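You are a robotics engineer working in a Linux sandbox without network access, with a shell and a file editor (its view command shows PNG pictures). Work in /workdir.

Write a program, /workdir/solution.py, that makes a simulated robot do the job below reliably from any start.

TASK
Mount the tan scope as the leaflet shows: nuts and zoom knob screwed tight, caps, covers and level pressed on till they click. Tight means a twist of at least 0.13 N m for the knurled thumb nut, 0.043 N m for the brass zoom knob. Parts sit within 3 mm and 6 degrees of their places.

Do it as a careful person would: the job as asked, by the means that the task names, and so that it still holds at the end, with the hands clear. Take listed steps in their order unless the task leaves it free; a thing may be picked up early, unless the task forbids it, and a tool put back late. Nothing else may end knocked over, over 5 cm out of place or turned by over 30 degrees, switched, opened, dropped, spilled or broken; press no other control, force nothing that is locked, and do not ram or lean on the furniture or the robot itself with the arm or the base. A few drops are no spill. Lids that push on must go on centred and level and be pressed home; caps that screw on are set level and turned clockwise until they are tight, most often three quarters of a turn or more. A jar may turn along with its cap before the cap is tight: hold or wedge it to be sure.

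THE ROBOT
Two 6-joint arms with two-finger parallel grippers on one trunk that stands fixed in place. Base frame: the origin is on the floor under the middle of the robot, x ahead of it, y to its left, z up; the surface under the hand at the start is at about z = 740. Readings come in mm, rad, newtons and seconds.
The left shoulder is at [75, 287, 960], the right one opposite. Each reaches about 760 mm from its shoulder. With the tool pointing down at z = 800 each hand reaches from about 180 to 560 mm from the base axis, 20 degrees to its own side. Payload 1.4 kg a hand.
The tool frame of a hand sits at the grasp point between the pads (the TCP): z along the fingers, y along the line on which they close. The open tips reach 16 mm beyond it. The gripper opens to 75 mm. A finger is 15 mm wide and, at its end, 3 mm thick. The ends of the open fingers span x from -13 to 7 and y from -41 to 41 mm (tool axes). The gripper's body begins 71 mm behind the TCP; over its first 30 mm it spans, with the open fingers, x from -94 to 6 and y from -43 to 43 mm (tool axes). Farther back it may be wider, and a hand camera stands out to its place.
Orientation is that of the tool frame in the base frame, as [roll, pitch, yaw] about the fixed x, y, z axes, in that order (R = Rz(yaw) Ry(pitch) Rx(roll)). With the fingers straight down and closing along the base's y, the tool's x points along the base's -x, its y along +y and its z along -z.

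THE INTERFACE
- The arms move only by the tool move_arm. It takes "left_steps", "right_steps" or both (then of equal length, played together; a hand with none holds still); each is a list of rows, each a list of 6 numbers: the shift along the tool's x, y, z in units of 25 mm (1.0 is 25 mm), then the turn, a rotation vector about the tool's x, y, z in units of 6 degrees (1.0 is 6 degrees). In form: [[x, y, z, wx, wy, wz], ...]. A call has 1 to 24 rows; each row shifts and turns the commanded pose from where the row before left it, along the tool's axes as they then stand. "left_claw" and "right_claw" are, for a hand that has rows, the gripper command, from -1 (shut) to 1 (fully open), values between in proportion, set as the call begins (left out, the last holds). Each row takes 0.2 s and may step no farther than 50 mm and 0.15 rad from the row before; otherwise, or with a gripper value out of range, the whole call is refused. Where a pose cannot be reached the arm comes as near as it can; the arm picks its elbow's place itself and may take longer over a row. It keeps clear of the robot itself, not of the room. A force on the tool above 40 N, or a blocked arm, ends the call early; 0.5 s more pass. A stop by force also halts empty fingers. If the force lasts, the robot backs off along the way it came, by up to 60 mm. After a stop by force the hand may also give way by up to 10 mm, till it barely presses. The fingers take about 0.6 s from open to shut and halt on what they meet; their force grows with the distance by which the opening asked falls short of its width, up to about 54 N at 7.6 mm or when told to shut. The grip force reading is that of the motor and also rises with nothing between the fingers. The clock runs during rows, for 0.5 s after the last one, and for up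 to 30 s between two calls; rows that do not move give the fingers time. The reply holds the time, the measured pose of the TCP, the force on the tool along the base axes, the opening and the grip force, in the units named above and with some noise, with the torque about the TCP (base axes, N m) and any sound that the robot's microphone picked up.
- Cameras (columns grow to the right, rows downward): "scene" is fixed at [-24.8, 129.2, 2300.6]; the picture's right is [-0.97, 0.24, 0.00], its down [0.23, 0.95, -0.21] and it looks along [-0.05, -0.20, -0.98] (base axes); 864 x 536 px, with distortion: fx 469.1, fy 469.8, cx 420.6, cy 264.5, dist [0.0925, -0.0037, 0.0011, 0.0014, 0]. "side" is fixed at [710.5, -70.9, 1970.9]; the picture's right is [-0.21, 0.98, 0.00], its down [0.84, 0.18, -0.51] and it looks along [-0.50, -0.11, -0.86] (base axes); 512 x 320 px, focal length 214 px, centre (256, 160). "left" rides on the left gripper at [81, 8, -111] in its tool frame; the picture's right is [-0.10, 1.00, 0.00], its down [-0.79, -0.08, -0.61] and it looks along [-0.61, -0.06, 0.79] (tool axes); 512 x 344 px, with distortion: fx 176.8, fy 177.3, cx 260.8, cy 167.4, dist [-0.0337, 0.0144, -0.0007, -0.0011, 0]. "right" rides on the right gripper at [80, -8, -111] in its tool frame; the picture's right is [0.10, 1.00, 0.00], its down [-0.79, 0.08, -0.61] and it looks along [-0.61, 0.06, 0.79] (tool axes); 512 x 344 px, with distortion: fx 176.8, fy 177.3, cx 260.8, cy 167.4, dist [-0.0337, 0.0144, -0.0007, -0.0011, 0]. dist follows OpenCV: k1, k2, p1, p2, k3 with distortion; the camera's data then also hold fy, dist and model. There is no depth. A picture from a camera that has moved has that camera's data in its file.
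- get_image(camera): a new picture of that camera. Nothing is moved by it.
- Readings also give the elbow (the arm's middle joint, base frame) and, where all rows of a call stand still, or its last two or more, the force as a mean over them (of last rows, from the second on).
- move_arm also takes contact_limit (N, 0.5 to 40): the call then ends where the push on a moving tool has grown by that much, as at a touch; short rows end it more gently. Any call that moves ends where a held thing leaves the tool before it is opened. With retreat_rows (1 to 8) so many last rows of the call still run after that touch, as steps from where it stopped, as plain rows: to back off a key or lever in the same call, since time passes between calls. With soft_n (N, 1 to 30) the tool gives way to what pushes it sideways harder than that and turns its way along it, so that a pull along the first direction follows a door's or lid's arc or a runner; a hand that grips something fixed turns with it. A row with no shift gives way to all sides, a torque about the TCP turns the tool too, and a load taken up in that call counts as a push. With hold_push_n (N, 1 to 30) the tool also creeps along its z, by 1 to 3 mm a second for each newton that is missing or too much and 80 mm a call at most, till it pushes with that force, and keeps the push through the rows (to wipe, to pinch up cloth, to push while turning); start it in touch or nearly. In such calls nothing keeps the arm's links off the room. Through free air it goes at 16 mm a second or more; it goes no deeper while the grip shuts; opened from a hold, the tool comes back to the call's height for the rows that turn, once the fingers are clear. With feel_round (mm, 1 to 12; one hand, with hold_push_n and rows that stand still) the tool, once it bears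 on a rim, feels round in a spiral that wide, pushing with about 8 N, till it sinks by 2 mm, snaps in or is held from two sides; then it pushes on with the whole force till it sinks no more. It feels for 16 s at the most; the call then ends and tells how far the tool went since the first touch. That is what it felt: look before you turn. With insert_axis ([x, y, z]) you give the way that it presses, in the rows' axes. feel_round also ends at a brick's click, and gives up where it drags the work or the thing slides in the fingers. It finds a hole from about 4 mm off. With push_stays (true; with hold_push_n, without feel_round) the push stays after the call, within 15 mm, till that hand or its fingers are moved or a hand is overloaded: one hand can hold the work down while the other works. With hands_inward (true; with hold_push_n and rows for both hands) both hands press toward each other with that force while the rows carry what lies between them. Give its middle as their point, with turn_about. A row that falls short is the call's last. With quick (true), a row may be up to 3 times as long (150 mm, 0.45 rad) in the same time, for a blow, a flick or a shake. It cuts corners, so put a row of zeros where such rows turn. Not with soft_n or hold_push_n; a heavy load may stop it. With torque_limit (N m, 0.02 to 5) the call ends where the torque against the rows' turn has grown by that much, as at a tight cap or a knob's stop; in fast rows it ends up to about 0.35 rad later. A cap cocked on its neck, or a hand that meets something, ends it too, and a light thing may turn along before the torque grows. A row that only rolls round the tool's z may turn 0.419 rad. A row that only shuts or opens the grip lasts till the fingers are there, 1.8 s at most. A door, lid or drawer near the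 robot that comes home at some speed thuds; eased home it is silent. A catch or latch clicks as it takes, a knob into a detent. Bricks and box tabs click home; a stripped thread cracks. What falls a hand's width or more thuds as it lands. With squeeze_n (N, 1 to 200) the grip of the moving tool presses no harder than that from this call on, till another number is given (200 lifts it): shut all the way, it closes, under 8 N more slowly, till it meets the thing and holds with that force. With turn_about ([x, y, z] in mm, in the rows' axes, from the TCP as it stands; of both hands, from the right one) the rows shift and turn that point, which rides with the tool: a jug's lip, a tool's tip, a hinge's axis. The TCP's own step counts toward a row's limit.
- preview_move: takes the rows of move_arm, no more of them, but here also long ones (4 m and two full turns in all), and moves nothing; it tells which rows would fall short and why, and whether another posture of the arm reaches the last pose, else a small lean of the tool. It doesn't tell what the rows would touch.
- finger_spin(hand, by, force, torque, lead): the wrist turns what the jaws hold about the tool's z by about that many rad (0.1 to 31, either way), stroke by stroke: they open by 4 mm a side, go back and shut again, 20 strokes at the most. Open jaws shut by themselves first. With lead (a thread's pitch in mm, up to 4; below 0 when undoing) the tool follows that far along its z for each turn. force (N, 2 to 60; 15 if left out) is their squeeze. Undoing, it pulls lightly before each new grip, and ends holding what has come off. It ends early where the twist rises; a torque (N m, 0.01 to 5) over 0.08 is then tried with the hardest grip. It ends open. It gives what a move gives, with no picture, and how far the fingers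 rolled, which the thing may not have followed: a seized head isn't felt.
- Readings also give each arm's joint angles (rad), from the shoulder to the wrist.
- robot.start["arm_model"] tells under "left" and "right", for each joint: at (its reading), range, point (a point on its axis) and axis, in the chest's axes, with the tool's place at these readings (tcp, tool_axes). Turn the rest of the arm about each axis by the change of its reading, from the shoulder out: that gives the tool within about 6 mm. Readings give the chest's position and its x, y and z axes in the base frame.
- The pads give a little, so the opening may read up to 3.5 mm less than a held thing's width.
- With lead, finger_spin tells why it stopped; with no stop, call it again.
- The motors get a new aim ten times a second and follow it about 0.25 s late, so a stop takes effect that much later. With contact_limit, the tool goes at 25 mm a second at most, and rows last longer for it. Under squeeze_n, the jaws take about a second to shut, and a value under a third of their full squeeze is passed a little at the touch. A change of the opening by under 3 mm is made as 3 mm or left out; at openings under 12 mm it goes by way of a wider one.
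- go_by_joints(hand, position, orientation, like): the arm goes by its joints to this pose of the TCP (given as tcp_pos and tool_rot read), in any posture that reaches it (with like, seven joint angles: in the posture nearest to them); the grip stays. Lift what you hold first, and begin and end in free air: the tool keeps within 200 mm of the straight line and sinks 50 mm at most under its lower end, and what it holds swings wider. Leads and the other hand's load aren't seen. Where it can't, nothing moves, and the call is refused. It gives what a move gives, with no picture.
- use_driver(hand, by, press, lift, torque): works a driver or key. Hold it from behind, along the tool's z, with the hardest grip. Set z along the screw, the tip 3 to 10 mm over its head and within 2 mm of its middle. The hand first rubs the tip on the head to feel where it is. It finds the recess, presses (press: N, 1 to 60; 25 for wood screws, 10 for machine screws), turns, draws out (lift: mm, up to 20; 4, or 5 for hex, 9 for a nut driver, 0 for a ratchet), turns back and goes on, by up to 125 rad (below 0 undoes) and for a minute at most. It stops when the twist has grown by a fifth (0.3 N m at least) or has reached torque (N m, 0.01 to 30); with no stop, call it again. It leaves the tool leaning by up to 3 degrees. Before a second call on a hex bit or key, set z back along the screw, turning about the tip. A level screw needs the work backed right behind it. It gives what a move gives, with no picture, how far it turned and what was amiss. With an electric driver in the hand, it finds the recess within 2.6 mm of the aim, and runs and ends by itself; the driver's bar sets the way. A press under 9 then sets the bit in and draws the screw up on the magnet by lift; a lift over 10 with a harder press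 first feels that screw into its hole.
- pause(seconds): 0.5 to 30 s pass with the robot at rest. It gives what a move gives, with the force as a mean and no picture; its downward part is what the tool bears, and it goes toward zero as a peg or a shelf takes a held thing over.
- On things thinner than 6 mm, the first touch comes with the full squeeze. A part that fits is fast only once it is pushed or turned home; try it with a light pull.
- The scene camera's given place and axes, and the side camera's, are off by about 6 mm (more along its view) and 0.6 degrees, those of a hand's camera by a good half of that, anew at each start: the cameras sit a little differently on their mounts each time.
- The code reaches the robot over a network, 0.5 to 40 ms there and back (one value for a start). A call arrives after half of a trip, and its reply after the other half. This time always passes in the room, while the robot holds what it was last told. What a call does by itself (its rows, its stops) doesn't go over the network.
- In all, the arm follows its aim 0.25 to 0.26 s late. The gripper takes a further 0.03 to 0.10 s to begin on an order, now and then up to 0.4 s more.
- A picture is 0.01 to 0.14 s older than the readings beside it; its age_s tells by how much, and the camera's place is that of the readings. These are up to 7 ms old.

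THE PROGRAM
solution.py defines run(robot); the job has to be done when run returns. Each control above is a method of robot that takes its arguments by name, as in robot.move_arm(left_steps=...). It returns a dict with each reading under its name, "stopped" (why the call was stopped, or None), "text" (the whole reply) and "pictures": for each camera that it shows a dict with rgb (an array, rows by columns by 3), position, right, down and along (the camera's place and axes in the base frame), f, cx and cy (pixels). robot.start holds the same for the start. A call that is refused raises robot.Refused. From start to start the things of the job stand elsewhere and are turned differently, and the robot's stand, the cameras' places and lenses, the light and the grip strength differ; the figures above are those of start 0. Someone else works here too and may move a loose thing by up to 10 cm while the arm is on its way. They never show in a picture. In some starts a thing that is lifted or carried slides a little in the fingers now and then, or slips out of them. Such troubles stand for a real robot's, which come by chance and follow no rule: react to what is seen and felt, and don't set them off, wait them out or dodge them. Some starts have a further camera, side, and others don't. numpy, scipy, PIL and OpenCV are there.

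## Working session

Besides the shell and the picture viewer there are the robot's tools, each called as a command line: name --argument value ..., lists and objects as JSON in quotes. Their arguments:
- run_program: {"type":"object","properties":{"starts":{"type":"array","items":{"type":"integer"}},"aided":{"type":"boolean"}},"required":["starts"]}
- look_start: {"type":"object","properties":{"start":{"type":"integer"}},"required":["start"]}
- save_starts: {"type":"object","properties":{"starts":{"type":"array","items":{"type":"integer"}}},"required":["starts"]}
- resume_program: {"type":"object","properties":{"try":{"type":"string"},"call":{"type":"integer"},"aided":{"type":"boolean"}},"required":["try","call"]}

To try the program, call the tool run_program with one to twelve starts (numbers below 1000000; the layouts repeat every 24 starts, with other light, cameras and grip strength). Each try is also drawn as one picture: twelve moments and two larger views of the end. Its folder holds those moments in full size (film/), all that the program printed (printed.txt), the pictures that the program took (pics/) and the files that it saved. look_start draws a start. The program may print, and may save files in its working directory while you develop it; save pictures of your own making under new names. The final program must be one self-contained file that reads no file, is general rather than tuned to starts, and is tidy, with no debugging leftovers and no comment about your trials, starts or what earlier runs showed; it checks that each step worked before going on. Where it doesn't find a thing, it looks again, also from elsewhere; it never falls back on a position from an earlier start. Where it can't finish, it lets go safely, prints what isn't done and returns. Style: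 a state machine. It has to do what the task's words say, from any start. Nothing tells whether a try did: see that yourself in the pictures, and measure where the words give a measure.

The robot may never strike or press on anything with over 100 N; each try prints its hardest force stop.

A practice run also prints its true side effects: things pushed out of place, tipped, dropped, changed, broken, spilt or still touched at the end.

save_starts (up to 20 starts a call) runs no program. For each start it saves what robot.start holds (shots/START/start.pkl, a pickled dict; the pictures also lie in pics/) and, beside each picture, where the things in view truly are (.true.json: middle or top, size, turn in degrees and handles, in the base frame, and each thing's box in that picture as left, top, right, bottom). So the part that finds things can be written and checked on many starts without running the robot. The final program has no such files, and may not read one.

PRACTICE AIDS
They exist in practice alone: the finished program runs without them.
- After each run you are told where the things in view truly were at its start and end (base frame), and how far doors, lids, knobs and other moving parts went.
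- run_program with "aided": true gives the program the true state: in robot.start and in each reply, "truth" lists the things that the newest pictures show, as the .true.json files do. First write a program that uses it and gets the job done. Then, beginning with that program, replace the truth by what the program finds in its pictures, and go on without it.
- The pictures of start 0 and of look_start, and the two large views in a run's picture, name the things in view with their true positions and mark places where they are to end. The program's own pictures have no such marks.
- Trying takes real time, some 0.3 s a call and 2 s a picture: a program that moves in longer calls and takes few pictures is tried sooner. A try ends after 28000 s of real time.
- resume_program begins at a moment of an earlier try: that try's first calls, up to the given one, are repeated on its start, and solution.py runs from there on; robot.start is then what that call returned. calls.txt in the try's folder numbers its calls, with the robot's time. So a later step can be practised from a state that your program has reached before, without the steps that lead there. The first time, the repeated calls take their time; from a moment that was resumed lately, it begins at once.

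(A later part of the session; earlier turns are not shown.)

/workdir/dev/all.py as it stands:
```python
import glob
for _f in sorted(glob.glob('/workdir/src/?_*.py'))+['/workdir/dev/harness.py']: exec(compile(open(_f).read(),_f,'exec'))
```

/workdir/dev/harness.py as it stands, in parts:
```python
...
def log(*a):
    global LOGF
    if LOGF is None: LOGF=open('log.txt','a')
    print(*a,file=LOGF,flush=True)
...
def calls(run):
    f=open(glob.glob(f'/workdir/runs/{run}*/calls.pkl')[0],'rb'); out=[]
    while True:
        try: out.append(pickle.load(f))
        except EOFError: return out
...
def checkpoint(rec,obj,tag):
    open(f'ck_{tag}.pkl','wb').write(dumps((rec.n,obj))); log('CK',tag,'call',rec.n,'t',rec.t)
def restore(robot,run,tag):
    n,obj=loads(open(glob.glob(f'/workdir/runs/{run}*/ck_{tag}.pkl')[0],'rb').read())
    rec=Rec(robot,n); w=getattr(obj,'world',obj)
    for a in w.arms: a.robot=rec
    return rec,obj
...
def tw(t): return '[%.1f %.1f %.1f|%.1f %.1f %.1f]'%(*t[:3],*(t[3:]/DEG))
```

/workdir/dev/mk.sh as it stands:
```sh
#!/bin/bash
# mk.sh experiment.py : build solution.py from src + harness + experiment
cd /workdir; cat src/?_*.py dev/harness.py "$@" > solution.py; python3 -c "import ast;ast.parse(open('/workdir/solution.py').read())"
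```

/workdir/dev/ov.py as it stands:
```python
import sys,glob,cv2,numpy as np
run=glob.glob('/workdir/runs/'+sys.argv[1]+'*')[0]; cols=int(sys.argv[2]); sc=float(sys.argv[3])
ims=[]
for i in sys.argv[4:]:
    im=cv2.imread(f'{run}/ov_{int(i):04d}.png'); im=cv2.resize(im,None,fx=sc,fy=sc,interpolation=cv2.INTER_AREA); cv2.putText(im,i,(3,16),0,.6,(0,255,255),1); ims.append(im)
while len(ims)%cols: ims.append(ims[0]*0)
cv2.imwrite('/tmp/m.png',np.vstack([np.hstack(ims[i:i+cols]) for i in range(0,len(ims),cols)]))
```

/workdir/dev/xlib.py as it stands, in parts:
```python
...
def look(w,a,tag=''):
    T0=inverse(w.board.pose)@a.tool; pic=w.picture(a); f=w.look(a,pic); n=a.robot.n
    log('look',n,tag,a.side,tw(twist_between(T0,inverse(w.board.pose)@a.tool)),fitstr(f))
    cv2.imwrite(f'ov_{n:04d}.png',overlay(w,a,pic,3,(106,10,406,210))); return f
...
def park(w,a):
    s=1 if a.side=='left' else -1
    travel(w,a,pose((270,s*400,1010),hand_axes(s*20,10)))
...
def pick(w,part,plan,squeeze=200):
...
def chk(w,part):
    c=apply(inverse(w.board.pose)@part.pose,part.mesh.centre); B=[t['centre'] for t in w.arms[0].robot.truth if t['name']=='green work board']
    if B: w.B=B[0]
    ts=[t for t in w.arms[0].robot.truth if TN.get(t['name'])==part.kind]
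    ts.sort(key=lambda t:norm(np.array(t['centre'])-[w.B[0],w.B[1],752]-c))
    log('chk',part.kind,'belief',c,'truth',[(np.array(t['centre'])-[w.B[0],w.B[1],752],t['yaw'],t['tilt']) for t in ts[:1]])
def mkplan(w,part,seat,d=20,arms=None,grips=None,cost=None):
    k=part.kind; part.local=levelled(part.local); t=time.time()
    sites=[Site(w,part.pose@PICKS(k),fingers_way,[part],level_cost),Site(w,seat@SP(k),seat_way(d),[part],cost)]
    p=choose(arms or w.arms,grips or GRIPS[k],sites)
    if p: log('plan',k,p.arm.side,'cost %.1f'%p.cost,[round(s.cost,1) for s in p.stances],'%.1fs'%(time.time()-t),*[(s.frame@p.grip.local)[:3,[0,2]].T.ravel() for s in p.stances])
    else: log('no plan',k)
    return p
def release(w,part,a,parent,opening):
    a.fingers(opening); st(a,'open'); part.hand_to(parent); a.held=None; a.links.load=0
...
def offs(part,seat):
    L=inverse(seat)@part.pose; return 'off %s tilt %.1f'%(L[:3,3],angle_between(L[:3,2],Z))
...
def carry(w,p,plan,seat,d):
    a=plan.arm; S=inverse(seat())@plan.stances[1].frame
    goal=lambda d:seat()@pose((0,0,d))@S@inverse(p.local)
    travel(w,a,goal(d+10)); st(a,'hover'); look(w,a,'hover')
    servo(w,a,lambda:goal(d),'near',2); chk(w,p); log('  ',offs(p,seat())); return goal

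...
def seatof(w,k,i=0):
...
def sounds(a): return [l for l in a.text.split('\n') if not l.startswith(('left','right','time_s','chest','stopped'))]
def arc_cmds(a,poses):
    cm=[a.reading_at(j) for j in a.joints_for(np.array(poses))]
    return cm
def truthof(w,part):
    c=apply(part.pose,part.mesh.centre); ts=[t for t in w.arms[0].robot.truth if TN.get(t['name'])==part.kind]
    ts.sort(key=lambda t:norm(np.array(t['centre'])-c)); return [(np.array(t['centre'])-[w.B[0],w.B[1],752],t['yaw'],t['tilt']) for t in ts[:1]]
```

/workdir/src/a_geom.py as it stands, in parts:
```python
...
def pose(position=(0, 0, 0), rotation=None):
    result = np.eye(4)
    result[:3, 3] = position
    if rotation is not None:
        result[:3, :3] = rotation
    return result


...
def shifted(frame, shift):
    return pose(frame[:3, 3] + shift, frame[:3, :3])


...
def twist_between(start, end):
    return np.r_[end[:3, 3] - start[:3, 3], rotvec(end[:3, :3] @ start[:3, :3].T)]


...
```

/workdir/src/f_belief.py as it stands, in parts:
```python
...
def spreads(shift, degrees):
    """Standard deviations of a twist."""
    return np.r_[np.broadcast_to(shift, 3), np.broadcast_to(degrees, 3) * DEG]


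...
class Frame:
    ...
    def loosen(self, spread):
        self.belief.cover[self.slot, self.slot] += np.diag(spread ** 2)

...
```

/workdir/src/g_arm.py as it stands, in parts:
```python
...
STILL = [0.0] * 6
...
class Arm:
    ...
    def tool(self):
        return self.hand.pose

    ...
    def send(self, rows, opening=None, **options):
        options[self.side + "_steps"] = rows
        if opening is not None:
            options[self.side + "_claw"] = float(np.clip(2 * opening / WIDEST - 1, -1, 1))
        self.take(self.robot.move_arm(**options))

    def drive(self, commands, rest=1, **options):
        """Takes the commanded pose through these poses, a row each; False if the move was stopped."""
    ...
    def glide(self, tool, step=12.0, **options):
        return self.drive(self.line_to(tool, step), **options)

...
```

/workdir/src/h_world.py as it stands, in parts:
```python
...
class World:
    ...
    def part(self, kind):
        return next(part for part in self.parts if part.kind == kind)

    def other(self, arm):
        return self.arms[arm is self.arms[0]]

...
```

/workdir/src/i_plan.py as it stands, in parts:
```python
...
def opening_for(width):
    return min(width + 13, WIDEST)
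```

```bash
cd /workdir
cat >> dev/xlib.py <<'E'
def stroke(w,a,p,T,y0,y1,step,wait,**kw):
    rec=a.robot
    n=math.ceil(abs(y1-y0)/step); u=np.linspace(0,1,n+3)[1:]; u=.5*u+.5*(1-np.cos(u*np.pi))/2
    cm=[a.command]*wait+arc_cmds(a,[T(y0+(y1-y0)*k) for k in u])
    t=rec.t; a.drive(cm,rest=0,**kw); yaw=math.degrees(math.atan2(-a.tool[1,0],-a.tool[0,0])); yaw+=360*round(((y0+y1)/2-yaw)/360)
    log('stroke %.0f %.0f'%(y0,y1),'yaw %.0f'%yaw,'dt %.1f'%(rec.t-t),'off',tw(twist_between(T(yaw),a.tool)),'T',a.torque[2],'w',a.hand.opening,rec.last[a.side+'_gripper_force'],(a.stopped or '')[:18],sounds(a),truthof(w,p))
    return yaw
def push(w,a,p,seat,n,step=2,**kw):
    f0=a.force.copy(); d=-seat()[:3,2]
    for i in range(n):
        a.drive([shifted(a.command,d*step)],rest=0,**kw); s=sounds(a)
        log('  ',offs(p,seat()),'F',a.force-f0,(a.stopped or '')[:40],s,truthof(w,p))
        if s or a.stopped or (a.force-f0)@d<-32: break
E
cat > dev/x8.py <<'E'
def run(robot):
    rec,w=restore(robot,'016','s13')
    a=w.arms[1]; a.glide(shifted(a.tool,Z*30))
    for k,d,n in (('knob',14,7),('large cap',20,22),('small cap',20,22),('big cover',20,22),('small cover',20,22),('level',13,20)):
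      try:
        p=w.part(k); seat=seatof(w,k)
        plan=mkplan(w,p,seat()@pose((0,0,5 if k=='knob' else 0)),d); a=plan.arm
        if abs(w.other(a).tool[1,3])<390: park(w,w.other(a))
        checkpoint(rec,w,k[:3]+k[-3:]+'0')
        pick(w,p,plan); chk(w,p)
        goal=carry(w,p,plan,seat,d); checkpoint(rec,w,k[:3]+k[-3:]+'1')
        push(w,a,p,seat,n,2.5); checkpoint(rec,w,k[:3]+k[-3:]+'2')
        look(w,a,'down'); chk(w,p)
        a.command=a.links.reading; a.send([STILL])
        release(w,p,a,w.jig,opening_for(plan.grip.width)); a.glide(a.tool@pose((0,0,-30))); p.loosen(spreads(2,3)); look(w,a,'after'); chk(w,p); log('  ',offs(p,seat()))
        checkpoint(rec,w,k[:3]+k[-3:]+'3')
      except Exception: log(traceback.format_exc())
E
sed -i 's/        a.command=a.links.reading; a.send(\[STILL\])/        a.drive([a.links.reading],rest=0)/' dev/x8.py
dev/mk.sh dev/xlib.py dev/x8.py
```

```text
(no output)
```

resume_program --try "runs/016_start1" --call 200 --aided true

```text
start 1: the program ran to its end; ended at 515 s after 191 calls; force stops 0; side effects: optic level is still touched; optic back cap is still touched; picture: runs/019_start1/film.png
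truly, at the start (base frame, mm): tan scope middle [540.0, 135.0, 789.0], turned -90.0 degrees; plain ring strap middle [553.0, -84.0, 762.0], turned -178.0 degrees; ring strap with red seat middle [491.0, -254.0, 765.0], turned 4.0 degrees; knurled thumb nut middle [357.0, -60.0, 762.0], turned 103.0 degrees; knurled thumb nut middle [287.0, -225.0, 762.0], turned -31.0 degrees; knurled thumb nut middle [335.0, -427.0, 762.0], turned 100.0 degrees; knurled thumb nut middle [574.0, -206.0, 762.0], turned 53.0 degrees; red spirit level middle [443.0, -267.0, 761.0], turned -73.0 degrees; brass zoom knob middle [410.0, -450.0, 776.0], turned -90.0 degrees; large turret cap middle [317.0, 219.0, 762.0], turned 180.0 degrees; small turret cap middle [360.0, 201.0, 766.0], turned -90.0 degrees; big lens cover middle [356.0, -244.0, 781.0], turned 0.0 degrees; small lens cover middle [371.0, 284.0, 775.0], turned 0.0 degrees; scope mount jig middle [430.0, -80.0, 789.0], turned -90.0 degrees; green work board middle [430.0, -80.0, 761.0], turned -90.0 degrees
truly, at the end (base frame, mm): tan scope middle [422.0, -65.0, 815.0], turned -89.0 degrees; plain ring strap middle [421.0, -28.0, 821.0], turned -89.0 degrees; ring strap with red seat middle [424.0, -132.0, 824.0], turned 91.0 degrees; knurled thumb nut middle [348.0, -62.0, 762.0], turned 104.0 degrees; knurled thumb nut middle [395.0, -133.0, 832.0], turned 172.0 degrees; knurled thumb nut middle [333.0, -429.0, 762.0], turned 102.0 degrees; knurled thumb nut middle [568.0, -204.0, 762.0], turned 54.0 degrees; red spirit level middle [438.0, -267.0, 797.0], turned -72.0 degrees; brass zoom knob middle [420.0, 27.0, 856.0], turned -9.0 degrees; large turret cap middle [422.0, -65.0, 841.0], turned -80.0 degrees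; small turret cap middle [354.0, -89.0, 762.0], turned -113.0 degrees; big lens cover middle [441.0, -234.0, 781.0], turned 2.0 degrees; small lens cover middle [274.0, 410.0, 999.0], turned 112.0 degrees; scope mount jig middle [423.0, -81.0, 789.0], turned -89.0 degrees; green work board middle [422.0, -81.0, 761.0], turned -89.0 degrees; scope leaflet middle [730.0, -107.0, 873.0], turned -90.0 degrees
```

```bash
cd /workdir && cat runs/019*/log.txt | grep -v '^look\|^pre\|^down\|^lift\|^hover\|servo\|settle' | sed 's/array//;s/np.float64//g;s/  */ /g' | cut -c1-190 
```

```text
plan knob right cost 0.8 [(0.3), (0.6)] 0.4s [-0.34 -0.94 -0. 0. 0. -1. ] [ 0.86 -0.5 0. 0.01 -0. -1. ]
CK knonob0 call 201 t 326.0
shut right call 210 t 335.5 rd-cmd [3.9 -0.3 -0.8|0.0 -0.3 0.8] F [ 0.8 0.2 -0.6] T [-0.03 -0.02 -0.01] w 13.3 stop None []
inhand [-0.1 0.1 -0.4|0.0 -0.1 0.0] vs plan [0.6 0.1 -0.5|0.0 -0.3 0.0]
chk knob belief [ -20.57 -371.37 57.68] truth [(([ -21., -370., 58.]), -90.0, 0)]
chk knob belief [ 0.71 89.54 116.35] truth [(([ 1., 88., 118.]), -11.0, 1)]
 off [ 0.61 -0.73 19.07] tilt 0.1
CK knonob1 call 219 t 345.0
 off [ 1.01 -1.09 16.79] tilt 0.1 F [1.1 1.9 0.2] [] [(([ 1., 88., 116.]), -11.0, 1)]
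 off [ 0.85 -0.5 14.09] tilt 0.2 F [ 0.7 -1. -0.3] [] [(([ 1., 88., 113.]), -11.0, 1)]
 off [ 0.94 -0.47 11.31] tilt 0.1 F [3.4 2.1 1.2] [] [(([ 1., 89., 110.]), -11.0, 1)]
 off [ 0.83 -1.08 9.93] tilt 0.1 F [3.2 1.9 0.2] [] [(([ 1., 88., 108.]), -11.0, 1)]
 off [ 1.22 -0.99 7.54] tilt 0.2 F [5.5 5.3 2.2] [] [(([ 1., 88., 106.]), -11.0, 1)]
 off [ 0.99 -0.81 7. ] tilt 0.2 F [5.4 5.2 6.9] [] [(([ 1., 88., 106.]), -11.0, 1)]
 off [ 1.21 -0.81 6.19] tilt 0.3 F [4.5 5.3 9.2] [] [(([ 1., 88., 106.]), -11.0, 1)]
CK knonob2 call 226 t 350.1
chk knob belief [ 1.43 88.89 104.55] truth [(([ 1., 88., 106.]), -11.0, 1)]
open right call 229 t 352.4 rd-cmd [-1.1 0.3 1.3|0.1 -0.4 0.5] F [0.4 0.1 1. ] T [-0.01 0.02 0.01] w 27.3 stop None []
chk knob belief [ 1.19 89.15 106.1 ] truth [(([ -1., 90., 104.]), -11.0, 1)]
 off [ 0.96 -0.99 8.84] tilt 1.5
CK knonob3 call 231 t 353.8
plan large cap left cost 2.1 [(0.5), (1.3)] 1.3s [-0.86 0.48 0.18 -0.15 0.09 -0.98] [-0.34 -0.92 0.17 -0.06 -0.16 -0.98]
CK larcap0 call 233 t 361.7
shut left call 241 t 370.2 rd-cmd [-1.9 -1.5 0.9|0.2 0.1 -0.1] F [ 1.7 -0.1 -0.4] T [ 0. -0.02 -0.01] w 32.8 stop None []
inhand [-0.6 -0.0 -0.1|0.0 -1.1 0.0] vs plan [-0.8 -0.0 -0.6|0.0 -1.0 0.0]
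chk large cap belief [-112.15 301.59 44.15] truth [(([-112., 301., 45.]), 180.0, 0)]
chk large cap belief [ -0.13 -2.11 108.08] truth [(([ -1., -2., 109.]), -81.0, 1)]
 off [ 0.18 0.32 19.68] tilt 0.4
CK larcap1 call 255 t 384.1
 off [ 0.06 0.46 18.39] tilt 0.3 F [-0.1 -0.4 0.3] [] [(([ -1., -2., 108.]), -81.0, 0)]
 off [ 0.7 0.16 16.61] tilt 0.0 F [-9.5 6. -0.3] [] [(([ 0., -2., 107.]), -81.0, 0)]
 off [-0.13 0.08 13.63] tilt 0.1 F [0.3 0.5 1.7] [] [(([ -1., -3., 104.]), -81.0, 0)]
 off [ 0.28 -0.34 11.84] tilt 0.1 F [-7.1 5.4 -0.9] [] [(([ -1., -3., 102.]), -81.0, 0)]
 off [ 0.63 0.03 10.67] tilt 0.1 F [-8.1 6.4 1.2] [] [(([ -1., -3., 102.]), -81.0, 0)]
 off [-0.46 -0.26 7.73] tilt 0.1 F [ 2.9 -2.1 1. ] [] [(([-1., -3., 98.]), -81.0, 0)]
 off [-0.38 -0.13 4.45] tilt 0.1 F [-2. 1.9 2.2] [] [(([-1., -3., 95.]), -81.0, 0)]
 off [-0.44 -0.09 2.45] tilt 0.1 F [-2.2 2.7 1.2] [] [(([-1., -3., 93.]), -81.0, 0)]
 off [0.2 0.47 0.3 ] tilt 0.1 F [ 2. -0.6 2.4] [] [(([-1., -3., 90.]), -81.0, 0)]
 off [-0.76 -0.67 -0.71] tilt 0.2 F [ 2.6 -0.5 6.2] [] [(([-1., -3., 90.]), -81.0, 0)]
 off [-0.89 -0.67 -1.2 ] tilt 0.4 F [ 2.3 -0.3 7.6] [] [(([-1., -3., 90.]), -81.0, 0)]
 off [-1.24 -0.87 -1.81] tilt 0.6 F [-5.4 7.2 7.9] [] [(([-1., -3., 90.]), -81.0, 1)]
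 off [-1.91 -0.93 -2.85] tilt 0.4 F [-0.2 4.1 10.1] ['heard: snap'] [(([ 0., -2., 89.]), -81.0, 0)]
CK larcap2 call 268 t 393.7
chk large cap belief [ 0.18 -2.33 87.47] truth [(([ 0., -2., 89.]), -81.0, 0)]
open left call 271 t 395.6 rd-cmd [-0.9 -1.1 1.0|0.0 0.0 0.0] F [0.2 0.5 0.6] T [0.02 0.02 0.02] w 47.0 stop None []
chk large cap belief [ 0.27 -2.24 88.46] truth [(([ 0., -2., 89.]), -81.0, 1)]
 off [0.48 0.26 0.01] tilt 2.0
CK larcap3 call 273 t 396.9
plan small cap left cost 6.2 [(5.5), (0.7)] 1.3s [-0.77 -0. -0.64 0.64 0. -0.77] [-0.76 -0.11 -0.64 0.65 -0.14 -0.75]
CK smacap0 call 273 t 396.9
shut left call 280 t 408.0 rd-cmd [-1.5 -2.2 2.0|0.2 0.2 -0.1] F [1.4 0.9 1.1] T [-0.18 0.02 -0.08] w 34.2 stop None []
inhand [1.0 -0.0 0.2|0.0 -1.3 0.0] vs plan [0.8 -0.0 0.2|0.0 -1.4 0.0]
chk small cap belief [-69.12 281.35 47.5 ] truth [(([-63., 280., 47.]), -89.0, 94)]
chk small cap belief [-48.95 -2.01 59.52] truth [(([-48., -3., 58.]), -89.0, 93)]
 off [-0.34 0.4 20.65] tilt 0.2
CK smacap1 call 297 t 422.6
 off [ 1.51 -2.25 18.88] tilt 0.0 F [-2.5 3.1 0.5] [] [(([-46., -6., 60.]), -89.0, 93)]
 off [ 1.23 -1.67 16.48] tilt 0.1 F [-3.8 3.9 1.5] [] [(([-44., -5., 60.]), -89.0, 93)]
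 off [ 0.76 -1.31 13.86] tilt 0.3 F [-3.4 4.6 0.5] [] [(([-41., -5., 60.]), -89.0, 93)]
 off [ 0.42 -1.37 13.41] tilt 0.4 F [-4.1 3.4 0.5] [] [(([-41., -5., 59.]), -89.0, 93)]
 off [-0.8 -1.43 13.07] tilt 0.7 F [-4.9 4.1 -0.5] [] [(([-41., -5., 58.]), -89.0, 92)]
 off [-1.67 -1.83 12.87] tilt 1.5 F [-5. 2.9 1. ] [] [(([-41., -5., 57.]), -90.0, 92)]
 off [-2.82 -1.8 12.5 ] tilt 1.9 F [-5.3 2.4 1.3] [] [(([-41., -5., 56.]), -90.0, 91)]
 off [-3.37 -1.76 12.41] tilt 2.5 F [-8. 2.9 1.2] [] [(([-41., -5., 56.]), -90.0, 91)]
 off [-4.28 -1.45 12.31] tilt 3.1 F [-8. 2.6 3.7] [] [(([-41., -5., 55.]), -90.0, 90)]
 off [-5.14 -1.74 12.31] tilt 3.7 F [-8.5 1.6 2. ] [] [(([-41., -6., 54.]), -91.0, 90)]
 off [-5.7 -1.7 12.17] tilt 4.2 F [-10.2 1.8 2.2] [] [(([-41., -6., 53.]), -91.0, 89)]
 off [-7.04 -1.69 11.94] tilt 4.9 F [-10.7 1.5 2.4] [] [(([-41., -6., 52.]), -91.0, 88)]
 off [-7.33 -1.57 11.71] tilt 5.4 F [-11.8 3. 2.4] [] [(([-41., -6., 52.]), -91.0, 88)]
 off [-7.96 -1.43 11.52] tilt 6.1 F [-13.7 2.6 3.8] [] [(([-41., -6., 51.]), -92.0, 87)]
 off [-7.97 -1.29 11.37] tilt 6.4 F [-13.4 2.6 2.8] [] [(([-41., -6., 51.]), -92.0, 87)]
 off [-9.45 -1.54 11.18] tilt 7.2 F [-13.7 3. 4. ] [] [(([-41., -6., 50.]), -92.0, 86)]
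 off [-9.73 -1.51 11.07] tilt 7.8 F [-15.6 2.6 3.7] [] [(([-41., -5., 49.]), -92.0, 86)]
 off [-10.33 -1.4 11.05] tilt 8.3 F [-15.4 3.4 2.9] [] [(([-41., -5., 49.]), -93.0, 85)]
 off [-11.01 -1.32 11.02] tilt 8.8 F [-15.5 2.8 4.1] [] [(([-42., -5., 49.]), -93.0, 85)]
 off [-11.53 -1.26 10.89] tilt 9.4 F [-16.2 1.9 3.2] [] [(([-42., -5., 48.]), -93.0, 84)]
 off [-11.89 -0.77 10.79] tilt 9.9 F [-16.7 1.8 4.1] [] [(([-42., -5., 47.]), -93.0, 84)]
 off [-12.56 -0.72 10.74] tilt 10.6 F [-18.1 2.1 5.1] [] [(([-42., -5., 47.]), -93.0, 83)]
CK smacap2 call 319 t 438.7
chk small cap belief [-42.72 -4.64 47.58] truth [(([-43., -5., 47.]), -93.0, 83)]
open left call 322 t 440.7 rd-cmd [11.5 1.1 2.8|0.0 -2.3 0.6] F [-8.4 0.5 2.3] T [-0.17 -0.19 -0.14] w 40.6 stop None []
chk small cap belief [-30.18 -3.49 50.84] truth [(([-68., -8., 10.]), -113.0, 180)]
 off [-9.19 -1.03 1.95] tilt 8.8
CK smacap3 call 324 t 442.0
plan big cover right cost 1.4 [(1.2), (0.2)] 0.2s [ 0. 0.77 0.64 0. 0.64 -0.77] [-0.32 0.77 0.55 0.39 0.64 -0.66]
CK bigver0 call 325 t 446.9
shut right call 332 t 455.8 rd-cmd [2.0 -2.1 0.0|-0.2 -0.2 0.7] F [-0.6 0.2 0.6] T [ 0. -0.04 0.01] w 56.8 stop None []
inhand [1.0 0.0 0.5|0.1 3.6 -0.1] vs plan [0.8 0.0 0.3|0.1 3.8 -0.1]
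chk big cover belief [ -75.46 -163.28 63.73] truth [(([ -71., -165., 63.]), 1.0, 90)]
chk big cover belief [ 0.34 -182.1 60.07] truth [(([ 5., -182., 59.]), 1.0, 87)]
 off [ 0.82 -0.57 19.85] tilt 0.2
CK bigver1 call 340 t 463.1
 off [ 0.18 0.03 16.82] tilt 0.2 F [-0.2 -0.1 -0.5] [] [(([ 4., -180., 60.]), 1.0, 87)]
 off [ 0.77 -0.21 14.87] tilt 0.2 F [ 1.6 -0.5 -0.8] [] [(([ 5., -178., 59.]), 1.0, 87)]
 off [ 1.07 -0.65 12.02] tilt 0.3 F [ 1.9 -0.5 -1.4] [] [(([ 5., -175., 59.]), 1.0, 87)]
 off [ 1.63 -1.04 11.63] tilt 0.3 F [ 0.2 -3.7 0.7] [] [(([ 6., -175., 59.]), 1.0, 87)]
 off [ 2.44 -1.7 11.03] tilt 0.7 F [ 0. -6.7 1.1] [] [(([ 7., -176., 58.]), 1.0, 86)]
 off [ 2.52 -2.05 10.42] tilt 1.1 F [-2.7 -8.3 4.6] [] [(([ 7., -176., 58.]), 1.0, 86)]
 off [ 2.8 -2.22 8.41] tilt 1.3 F [ -2.3 -10.1 2.4] [] [(([ 7., -174., 58.]), 1.0, 86)]
 off [ 4.19 -3.19 6.92] tilt 1.6 F [-1.9 -8.1 2.5] [] [(([ 8., -172., 57.]), 1.0, 85)]
 off [ 4.14 -3.43 5.42] tilt 1.9 F [-2.1 -9.2 0.9] [] [(([ 9., -171., 56.]), 0.0, 86)]
 off [ 4.07 -3.59 3.58] tilt 2.0 F [-3.7 -9.9 3. ] [] [(([ 8., -169., 56.]), 1.0, 85)]
 off [ 4.07 -3.71 1.43] tilt 2.0 F [-1.6 -9.1 2.7] [] [(([ 8., -167., 56.]), 0.0, 85)]
 off [ 3.85 -3.38 -1.17] tilt 2.2 F [-1.4 -9.2 1.6] [] [(([ 8., -164., 56.]), 0.0, 85)]
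 off [ 3.83 -3.6 -3.22] tilt 2.3 F [-1.4 -8.9 1.4] [] [(([ 8., -162., 56.]), 0.0, 85)]
 off [ 3.73 -3.82 -5.48] tilt 2.2 F [-0.9 -8.7 1.5] [] [(([ 8., -160., 56.]), 0.0, 85)]
 off [ 3.94 -3.95 -8.31] tilt 2.2 F [ -2.2 -11.2 2.6] [] [(([ 8., -157., 56.]), 0.0, 85)]
 off [ 3.8 -4. -9.16] tilt 2.4 F [ -4. -14.5 3.8] [] [(([ 8., -157., 56.]), 0.0, 86)]
 off [ 4.78 -5.39 -10.68] tilt 3.1 F [ -2.8 -14. 3.7] [] [(([ 9., -156., 55.]), 1.0, 88)]
 off [ 5.66 -6.26 -11.38] tilt 3.5 F [ -2.2 -14. 4.4] [] [(([ 10., -155., 54.]), 1.0, 89)]
 off [ 6.65 -7.49 -12.25] tilt 4.4 F [ -5.4 -16.8 5.6] [] [(([ 11., -155., 53.]), 1.0, 89)]
 off [ 8.1 -8.72 -12.52] tilt 5.3 F [ -2.9 -19. 5. ] [] [(([ 13., -155., 52.]), 1.0, 89)]
 off [ 8.99 -9.89 -13. ] tilt 5.9 F [ -1.7 -18.5 3.9] [] [(([ 14., -155., 51.]), 1.0, 89)]
 off [ 10.39 -11.09 -13.17] tilt 6.7 F [ -2.5 -19.1 4.6] [] [(([ 15., -155., 49.]), 1.0, 89)]
CK bigver2 call 362 t 479.2
chk big cover belief [ 10.54 -149.13 50.35] truth [(([ 15., -155., 49.]), 1.0, 89)]
open right call 365 t 481.1 rd-cmd [-8.5 18.9 9.4|4.8 0.7 3.0] F [-1. -0.1 0.8] T [-0.1 -0.08 0.01] w 70.8 stop None []
chk big cover belief [ 2.46 -129.34 59.45] truth [(([ 19., -154., 29.]), 0.0, 93)]
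 off [ 2.81 -1.11 -32.91] tilt 1.3
CK bigver3 call 367 t 482.4
plan small cover left cost 0.4 [(0.2), (0.2)] 0.0s [-0.01 1. -0.01 -0. -0.01 -1. ] [ 0.01 1. -0. 0.87 -0. -0.5 ]
CK smaver0 call 368 t 486.1
shut left call 379 t 498.2 rd-cmd [-15.4 0.8 0.2|0.0 3.2 0.7] F [-4.7 -0.2 4.6] T [-0.08 0.1 0.02] w 45.5 stop None []
inhand [-2.3 -0.1 -0.3|-0.0 2.4 0.0] vs plan [-2.4 -0.1 -0.9|-0.0 2.2 0.0]
chk small cover belief [-42.6 360.51 58.51] truth [(([-36., 360., 60.]), 0.0, 91)]
Traceback (most recent call last):
 File "solution.py", line 1604, in run
 goal=carry(w,p,plan,seat,d); checkpoint(rec,w,k[:3]+k[-3:]+'1')
 File "solution.py", line 1553, in carry
 travel(w,a,goal(d+10)); st(a,'hover'); look(w,a,'hover')
 ~~~~~~^^^^^^^^^^^^^^^^
 File "solution.py", line 1488, in travel
 path=route(w,a,T,max(opening or 0,a.hand.opening))
 File "solution.py", line 1286, in route
 raise Trouble("no free way for the %s hand" % arm.side)
<run_path>.Trouble: no free way for the left hand

plan level right cost 5.7 [(3.7), (1.2)] 0.6s [-0.78 -0.07 -0.63 0.57 0.35 -0.75] [-0.77 -0. -0.64 0.64 -0. -0.77]
CK levvel0 call 382 t 505.5
shut right call 389 t 513.2 rd-cmd [0.7 -0.1 0.3|0.1 -0.5 -0.1] F [-1. 0.3 0.5] T [ 0.02 -0.03 0.02] w 15.1 stop None []
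inhand [-0.9 -0.0 -0.9|0.0 1.2 -0.1] vs plan [0.1 -0.0 -1.2|0.0 1.3 -0.1]
chk level belief [ 12.51 -186.89 44.21] truth [(([ 16., -186., 45.]), -72.0, 12)]
Traceback (most recent call last):
 File "solution.py", line 1604, in run
 goal=carry(w,p,plan,seat,d); checkpoint(rec,w,k[:3]+k[-3:]+'1')
 File "solution.py", line 1553, in carry
 travel(w,a,goal(d+10)); st(a,'hover'); look(w,a,'hover')
 ~~~~~~^^^^^^^^^^^^^^^^
 File "solution.py", line 1488, in travel
 path=route(w,a,T,max(opening or 0,a.hand.opening))
 File "solution.py", line 1286, in route
 raise Trouble("no free way for the %s hand" % arm.side)
<run_path>.Trouble: no free way for the right hand
```

```bash
cd /workdir && cat > dev/tr.py <<'E'
# tr.py RUN name-substring.. : changes of truth over calls
exec(open('/workdir/dev/all.py').read())
last={}
for n,nm,kw,d in calls(sys.argv[1]):
    for t in d.get('truth') or []:
        if any(s in t['name'] for s in sys.argv[2:]):
            v=(tuple(int(x) for x in t['centre']),int(t['yaw']),t['tilt'])
            if last.get(t['name'])!=v: print(n,t['name'][:12],*v,end='; '); last[t['name']]=v
E
python3 dev/tr.py 019 board scope\ mount; echo; python3 dev/tr.py 019 tan; grep -h 'look' runs/019*/log.txt | cut -c1-60 | tr '\n' ';'; python3 dev/ov.py 019 3 0.6 275 277 282 296 320 334 339 375 391
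```

```text
200 scope mount  (430, -80, 789) -90 0; 200 green work b (430, -80, 761) -90 0; 281 scope mount  (421, -81, 789) -89 0; 281 green work b (421, -81, 761) -89 0; 283 beige work b (525, -80, 559) -90 0; 317 scope mount  (422, -81, 789) -89 0; 317 green work b (422, -81, 761) -89 0; 361 scope mount  (423, -81, 789) -89 0; 
200 tan scope (430, -82, 815) -90 1; 226 tan scope (430, -82, 815) -90 0; 229 tan scope (430, -82, 815) -90 1; 268 tan scope (430, -82, 815) -90 0; 270 tan scope (430, -82, 815) -90 1; 281 tan scope (421, -83, 815) -89 1; 314 tan scope (422, -83, 815) -89 1; 322 tan scope (423, -84, 815) -89 1; 323 tan scope (422, -84, 815) -89 1; 345 tan scope (422, -83, 815) -89 1; 347 tan scope (422, -81, 815) -89 1; 348 tan scope (422, -80, 815) -89 1; 349 tan scope (422, -78, 815) -89 1; 350 tan scope (422, -77, 815) -89 1; 351 tan scope (422, -75, 815) -89 1; 352 tan scope (422, -72, 815) -89 1; 353 tan scope (422, -70, 815) -89 1; 354 tan scope (422, -68, 815) -89 1; 355 tan scope (422, -65, 815) -89 1; 361 tan scope (422, -65, 815) -88 1; 371 tan scope (422, -65, 815) -89 1; look 203 pre right [1.6 -0.7 0.5|0.8 -0.2 -0.3] board:0.73/1;look 205 mid right [0.4 1.0 0.1|0.1 0.1 0.2] board:0.87/214 ;look 212 held right [0.7 -0.1 -0.1|0.2 0.1 0.0] board:0.86/1;look 214 hover right [0.3 0.6 -1.7|-0.5 -0.2 0.2] jig:0.65/1;look 218 near3 right [0.6 -0.5 -0.3|-0.0 -0.0 -0.1] jig:0.59;look 227 down right [-0.0 -0.5 1.0|-0.0 -0.1 0.0] jig:0.58/1;look 231 after right [0.1 0.6 -0.7|-0.0 0.1 -0.0] jig:0.66/1;look 235 pre left [0.1 -1.4 -0.1|-0.4 -0.4 -0.0] board:0.93/;look 237 mid left [-0.2 0.1 -0.7|-0.1 -0.0 0.1] board:0.95/2;look 243 held left [0.1 0.6 0.6|0.0 -0.1 0.1] board:0.94/238;look 245 hover left [-7.7 1.6 -4.3|0.2 0.3 -0.1] jig:0.60/14;look 250 near4 left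 [2.2 -1.3 1.5|-0.2 -0.4 0.1] jig:0.69/15;look 253 near42 left [-0.1 0.3 0.2|-0.0 -0.1 -0.0] jig:0.76/;look 269 down left [2.2 1.0 2.0|-0.2 -0.2 0.3] jig:0.67/165 ;look 273 after left [-2.8 -0.7 -1.4|0.1 0.1 -0.2] jig:0.71/1;look 275 pre left [-0.7 -2.3 2.3|0.0 0.1 0.2] jig:0.50/135 b;look 277 mid left [-0.3 0.2 -1.1|0.1 0.1 0.0] jig:0.41/133 b;look 282 held left [2.0 0.5 1.5|-0.0 -0.2 0.1] jig:0.30/90 b;look 284 hover left [2.0 -3.8 -1.2|0.2 0.1 -1.0] jig:0.48/25;look 288 near3 left [2.4 1.0 0.2|0.0 -0.0 0.1] jig:0.48/270 ;look 293 near34 left [0.5 0.5 -0.4|-0.0 0.0 -0.1] jig:0.50/2;look 320 down left [-3.7 -1.4 0.2|0.1 0.2 -0.8] jig:0.47/271;look 324 after left [1.8 -0.2 -0.5|0.0 -0.1 -0.1] jig:0.46/3;look 327 pre right [6.3 2.6 2.1|0.5 -0.3 -0.9] jig:0.43/150 ;look 329 mid right [0.3 0.6 0.3|0.1 0.1 -0.0] jig:0.58/167 b;look 334 held right [0.5 0.3 0.0|-0.0 -0.1 -0.2] jig:0.60/18;look 336 hover right [1.4 -0.1 -0.1|0.2 -0.0 -0.7] jig:0.45/;look 340 near3 right [-0.0 0.7 -0.3|-0.0 0.1 -0.1] jig:0.49/;look 363 down right [0.5 -0.0 0.7|0.0 -0.1 -0.0] jig:0.20/16;look 367 after right [1.1 0.4 -0.3|-0.0 0.1 -0.2] jig:0.58/1;look 370 pre left [0.1 1.7 -0.2|0.1 -0.1 -0.5] board:0.45/12;look 372 mid left [0.0 0.6 -0.1|0.0 -0.0 -0.2] board:0.52/11;look 381 held left [0.0 1.4 -0.2|-0.1 -0.0 -0.2] board:0.43/;    travel(w,a,goal(d+10)); st(a,'hover'); look(w,a,'hover');look 384 pre right [3.2 0.3 0.9|0.4 -0.1 -0.9] jig:0.52/184 ;look 386 mid right [0.1 -0.3 -0.0|-0.0 0.0 -0.1] jig:0.43/21;look 391 held right [0.4 0.3 -0.5|0.1 -0.0 -0.1] jig:0.43/23;    travel(w,a,goal(d+10)); st(a,'hover'); look(w,a,'hover');[ WARN:0@0.043] global loadsave.cpp:275 findDecoder imread_('/workdir/runs/019_start1/ov_0296.png'): can't open/read file: check file path/integrity
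Traceback (most recent call last):
  File "/workdir/dev/ov.py", line 5, in <module>
    im=cv2.imread(f'{run}/ov_{int(i):04d}.png'); im=cv2.resize(im,None,fx=sc,fy=sc,interpolation=cv2.INTER_AREA); cv2.putText(im,i,(3,16),0,.6,(0,255,255),1); ims.append(im)
                                                    ~~~~~~~~~~^^^^^^^^^^^^^^^^^^^^^^^^^^^^^^^^^^^^^^^^^^^^^^^^^^
cv2.error: OpenCV(4.12.0) /io/opencv/modules/imgproc/src/resize.cpp:4208: error: (-215:Assertion failed) !ssize.empty() in function 'resize'
```

```bash
cd /workdir && python3 dev/ov.py 019 3 0.6 231 273 275 277 282 293 334 340 372
```

```text
(no output)
```

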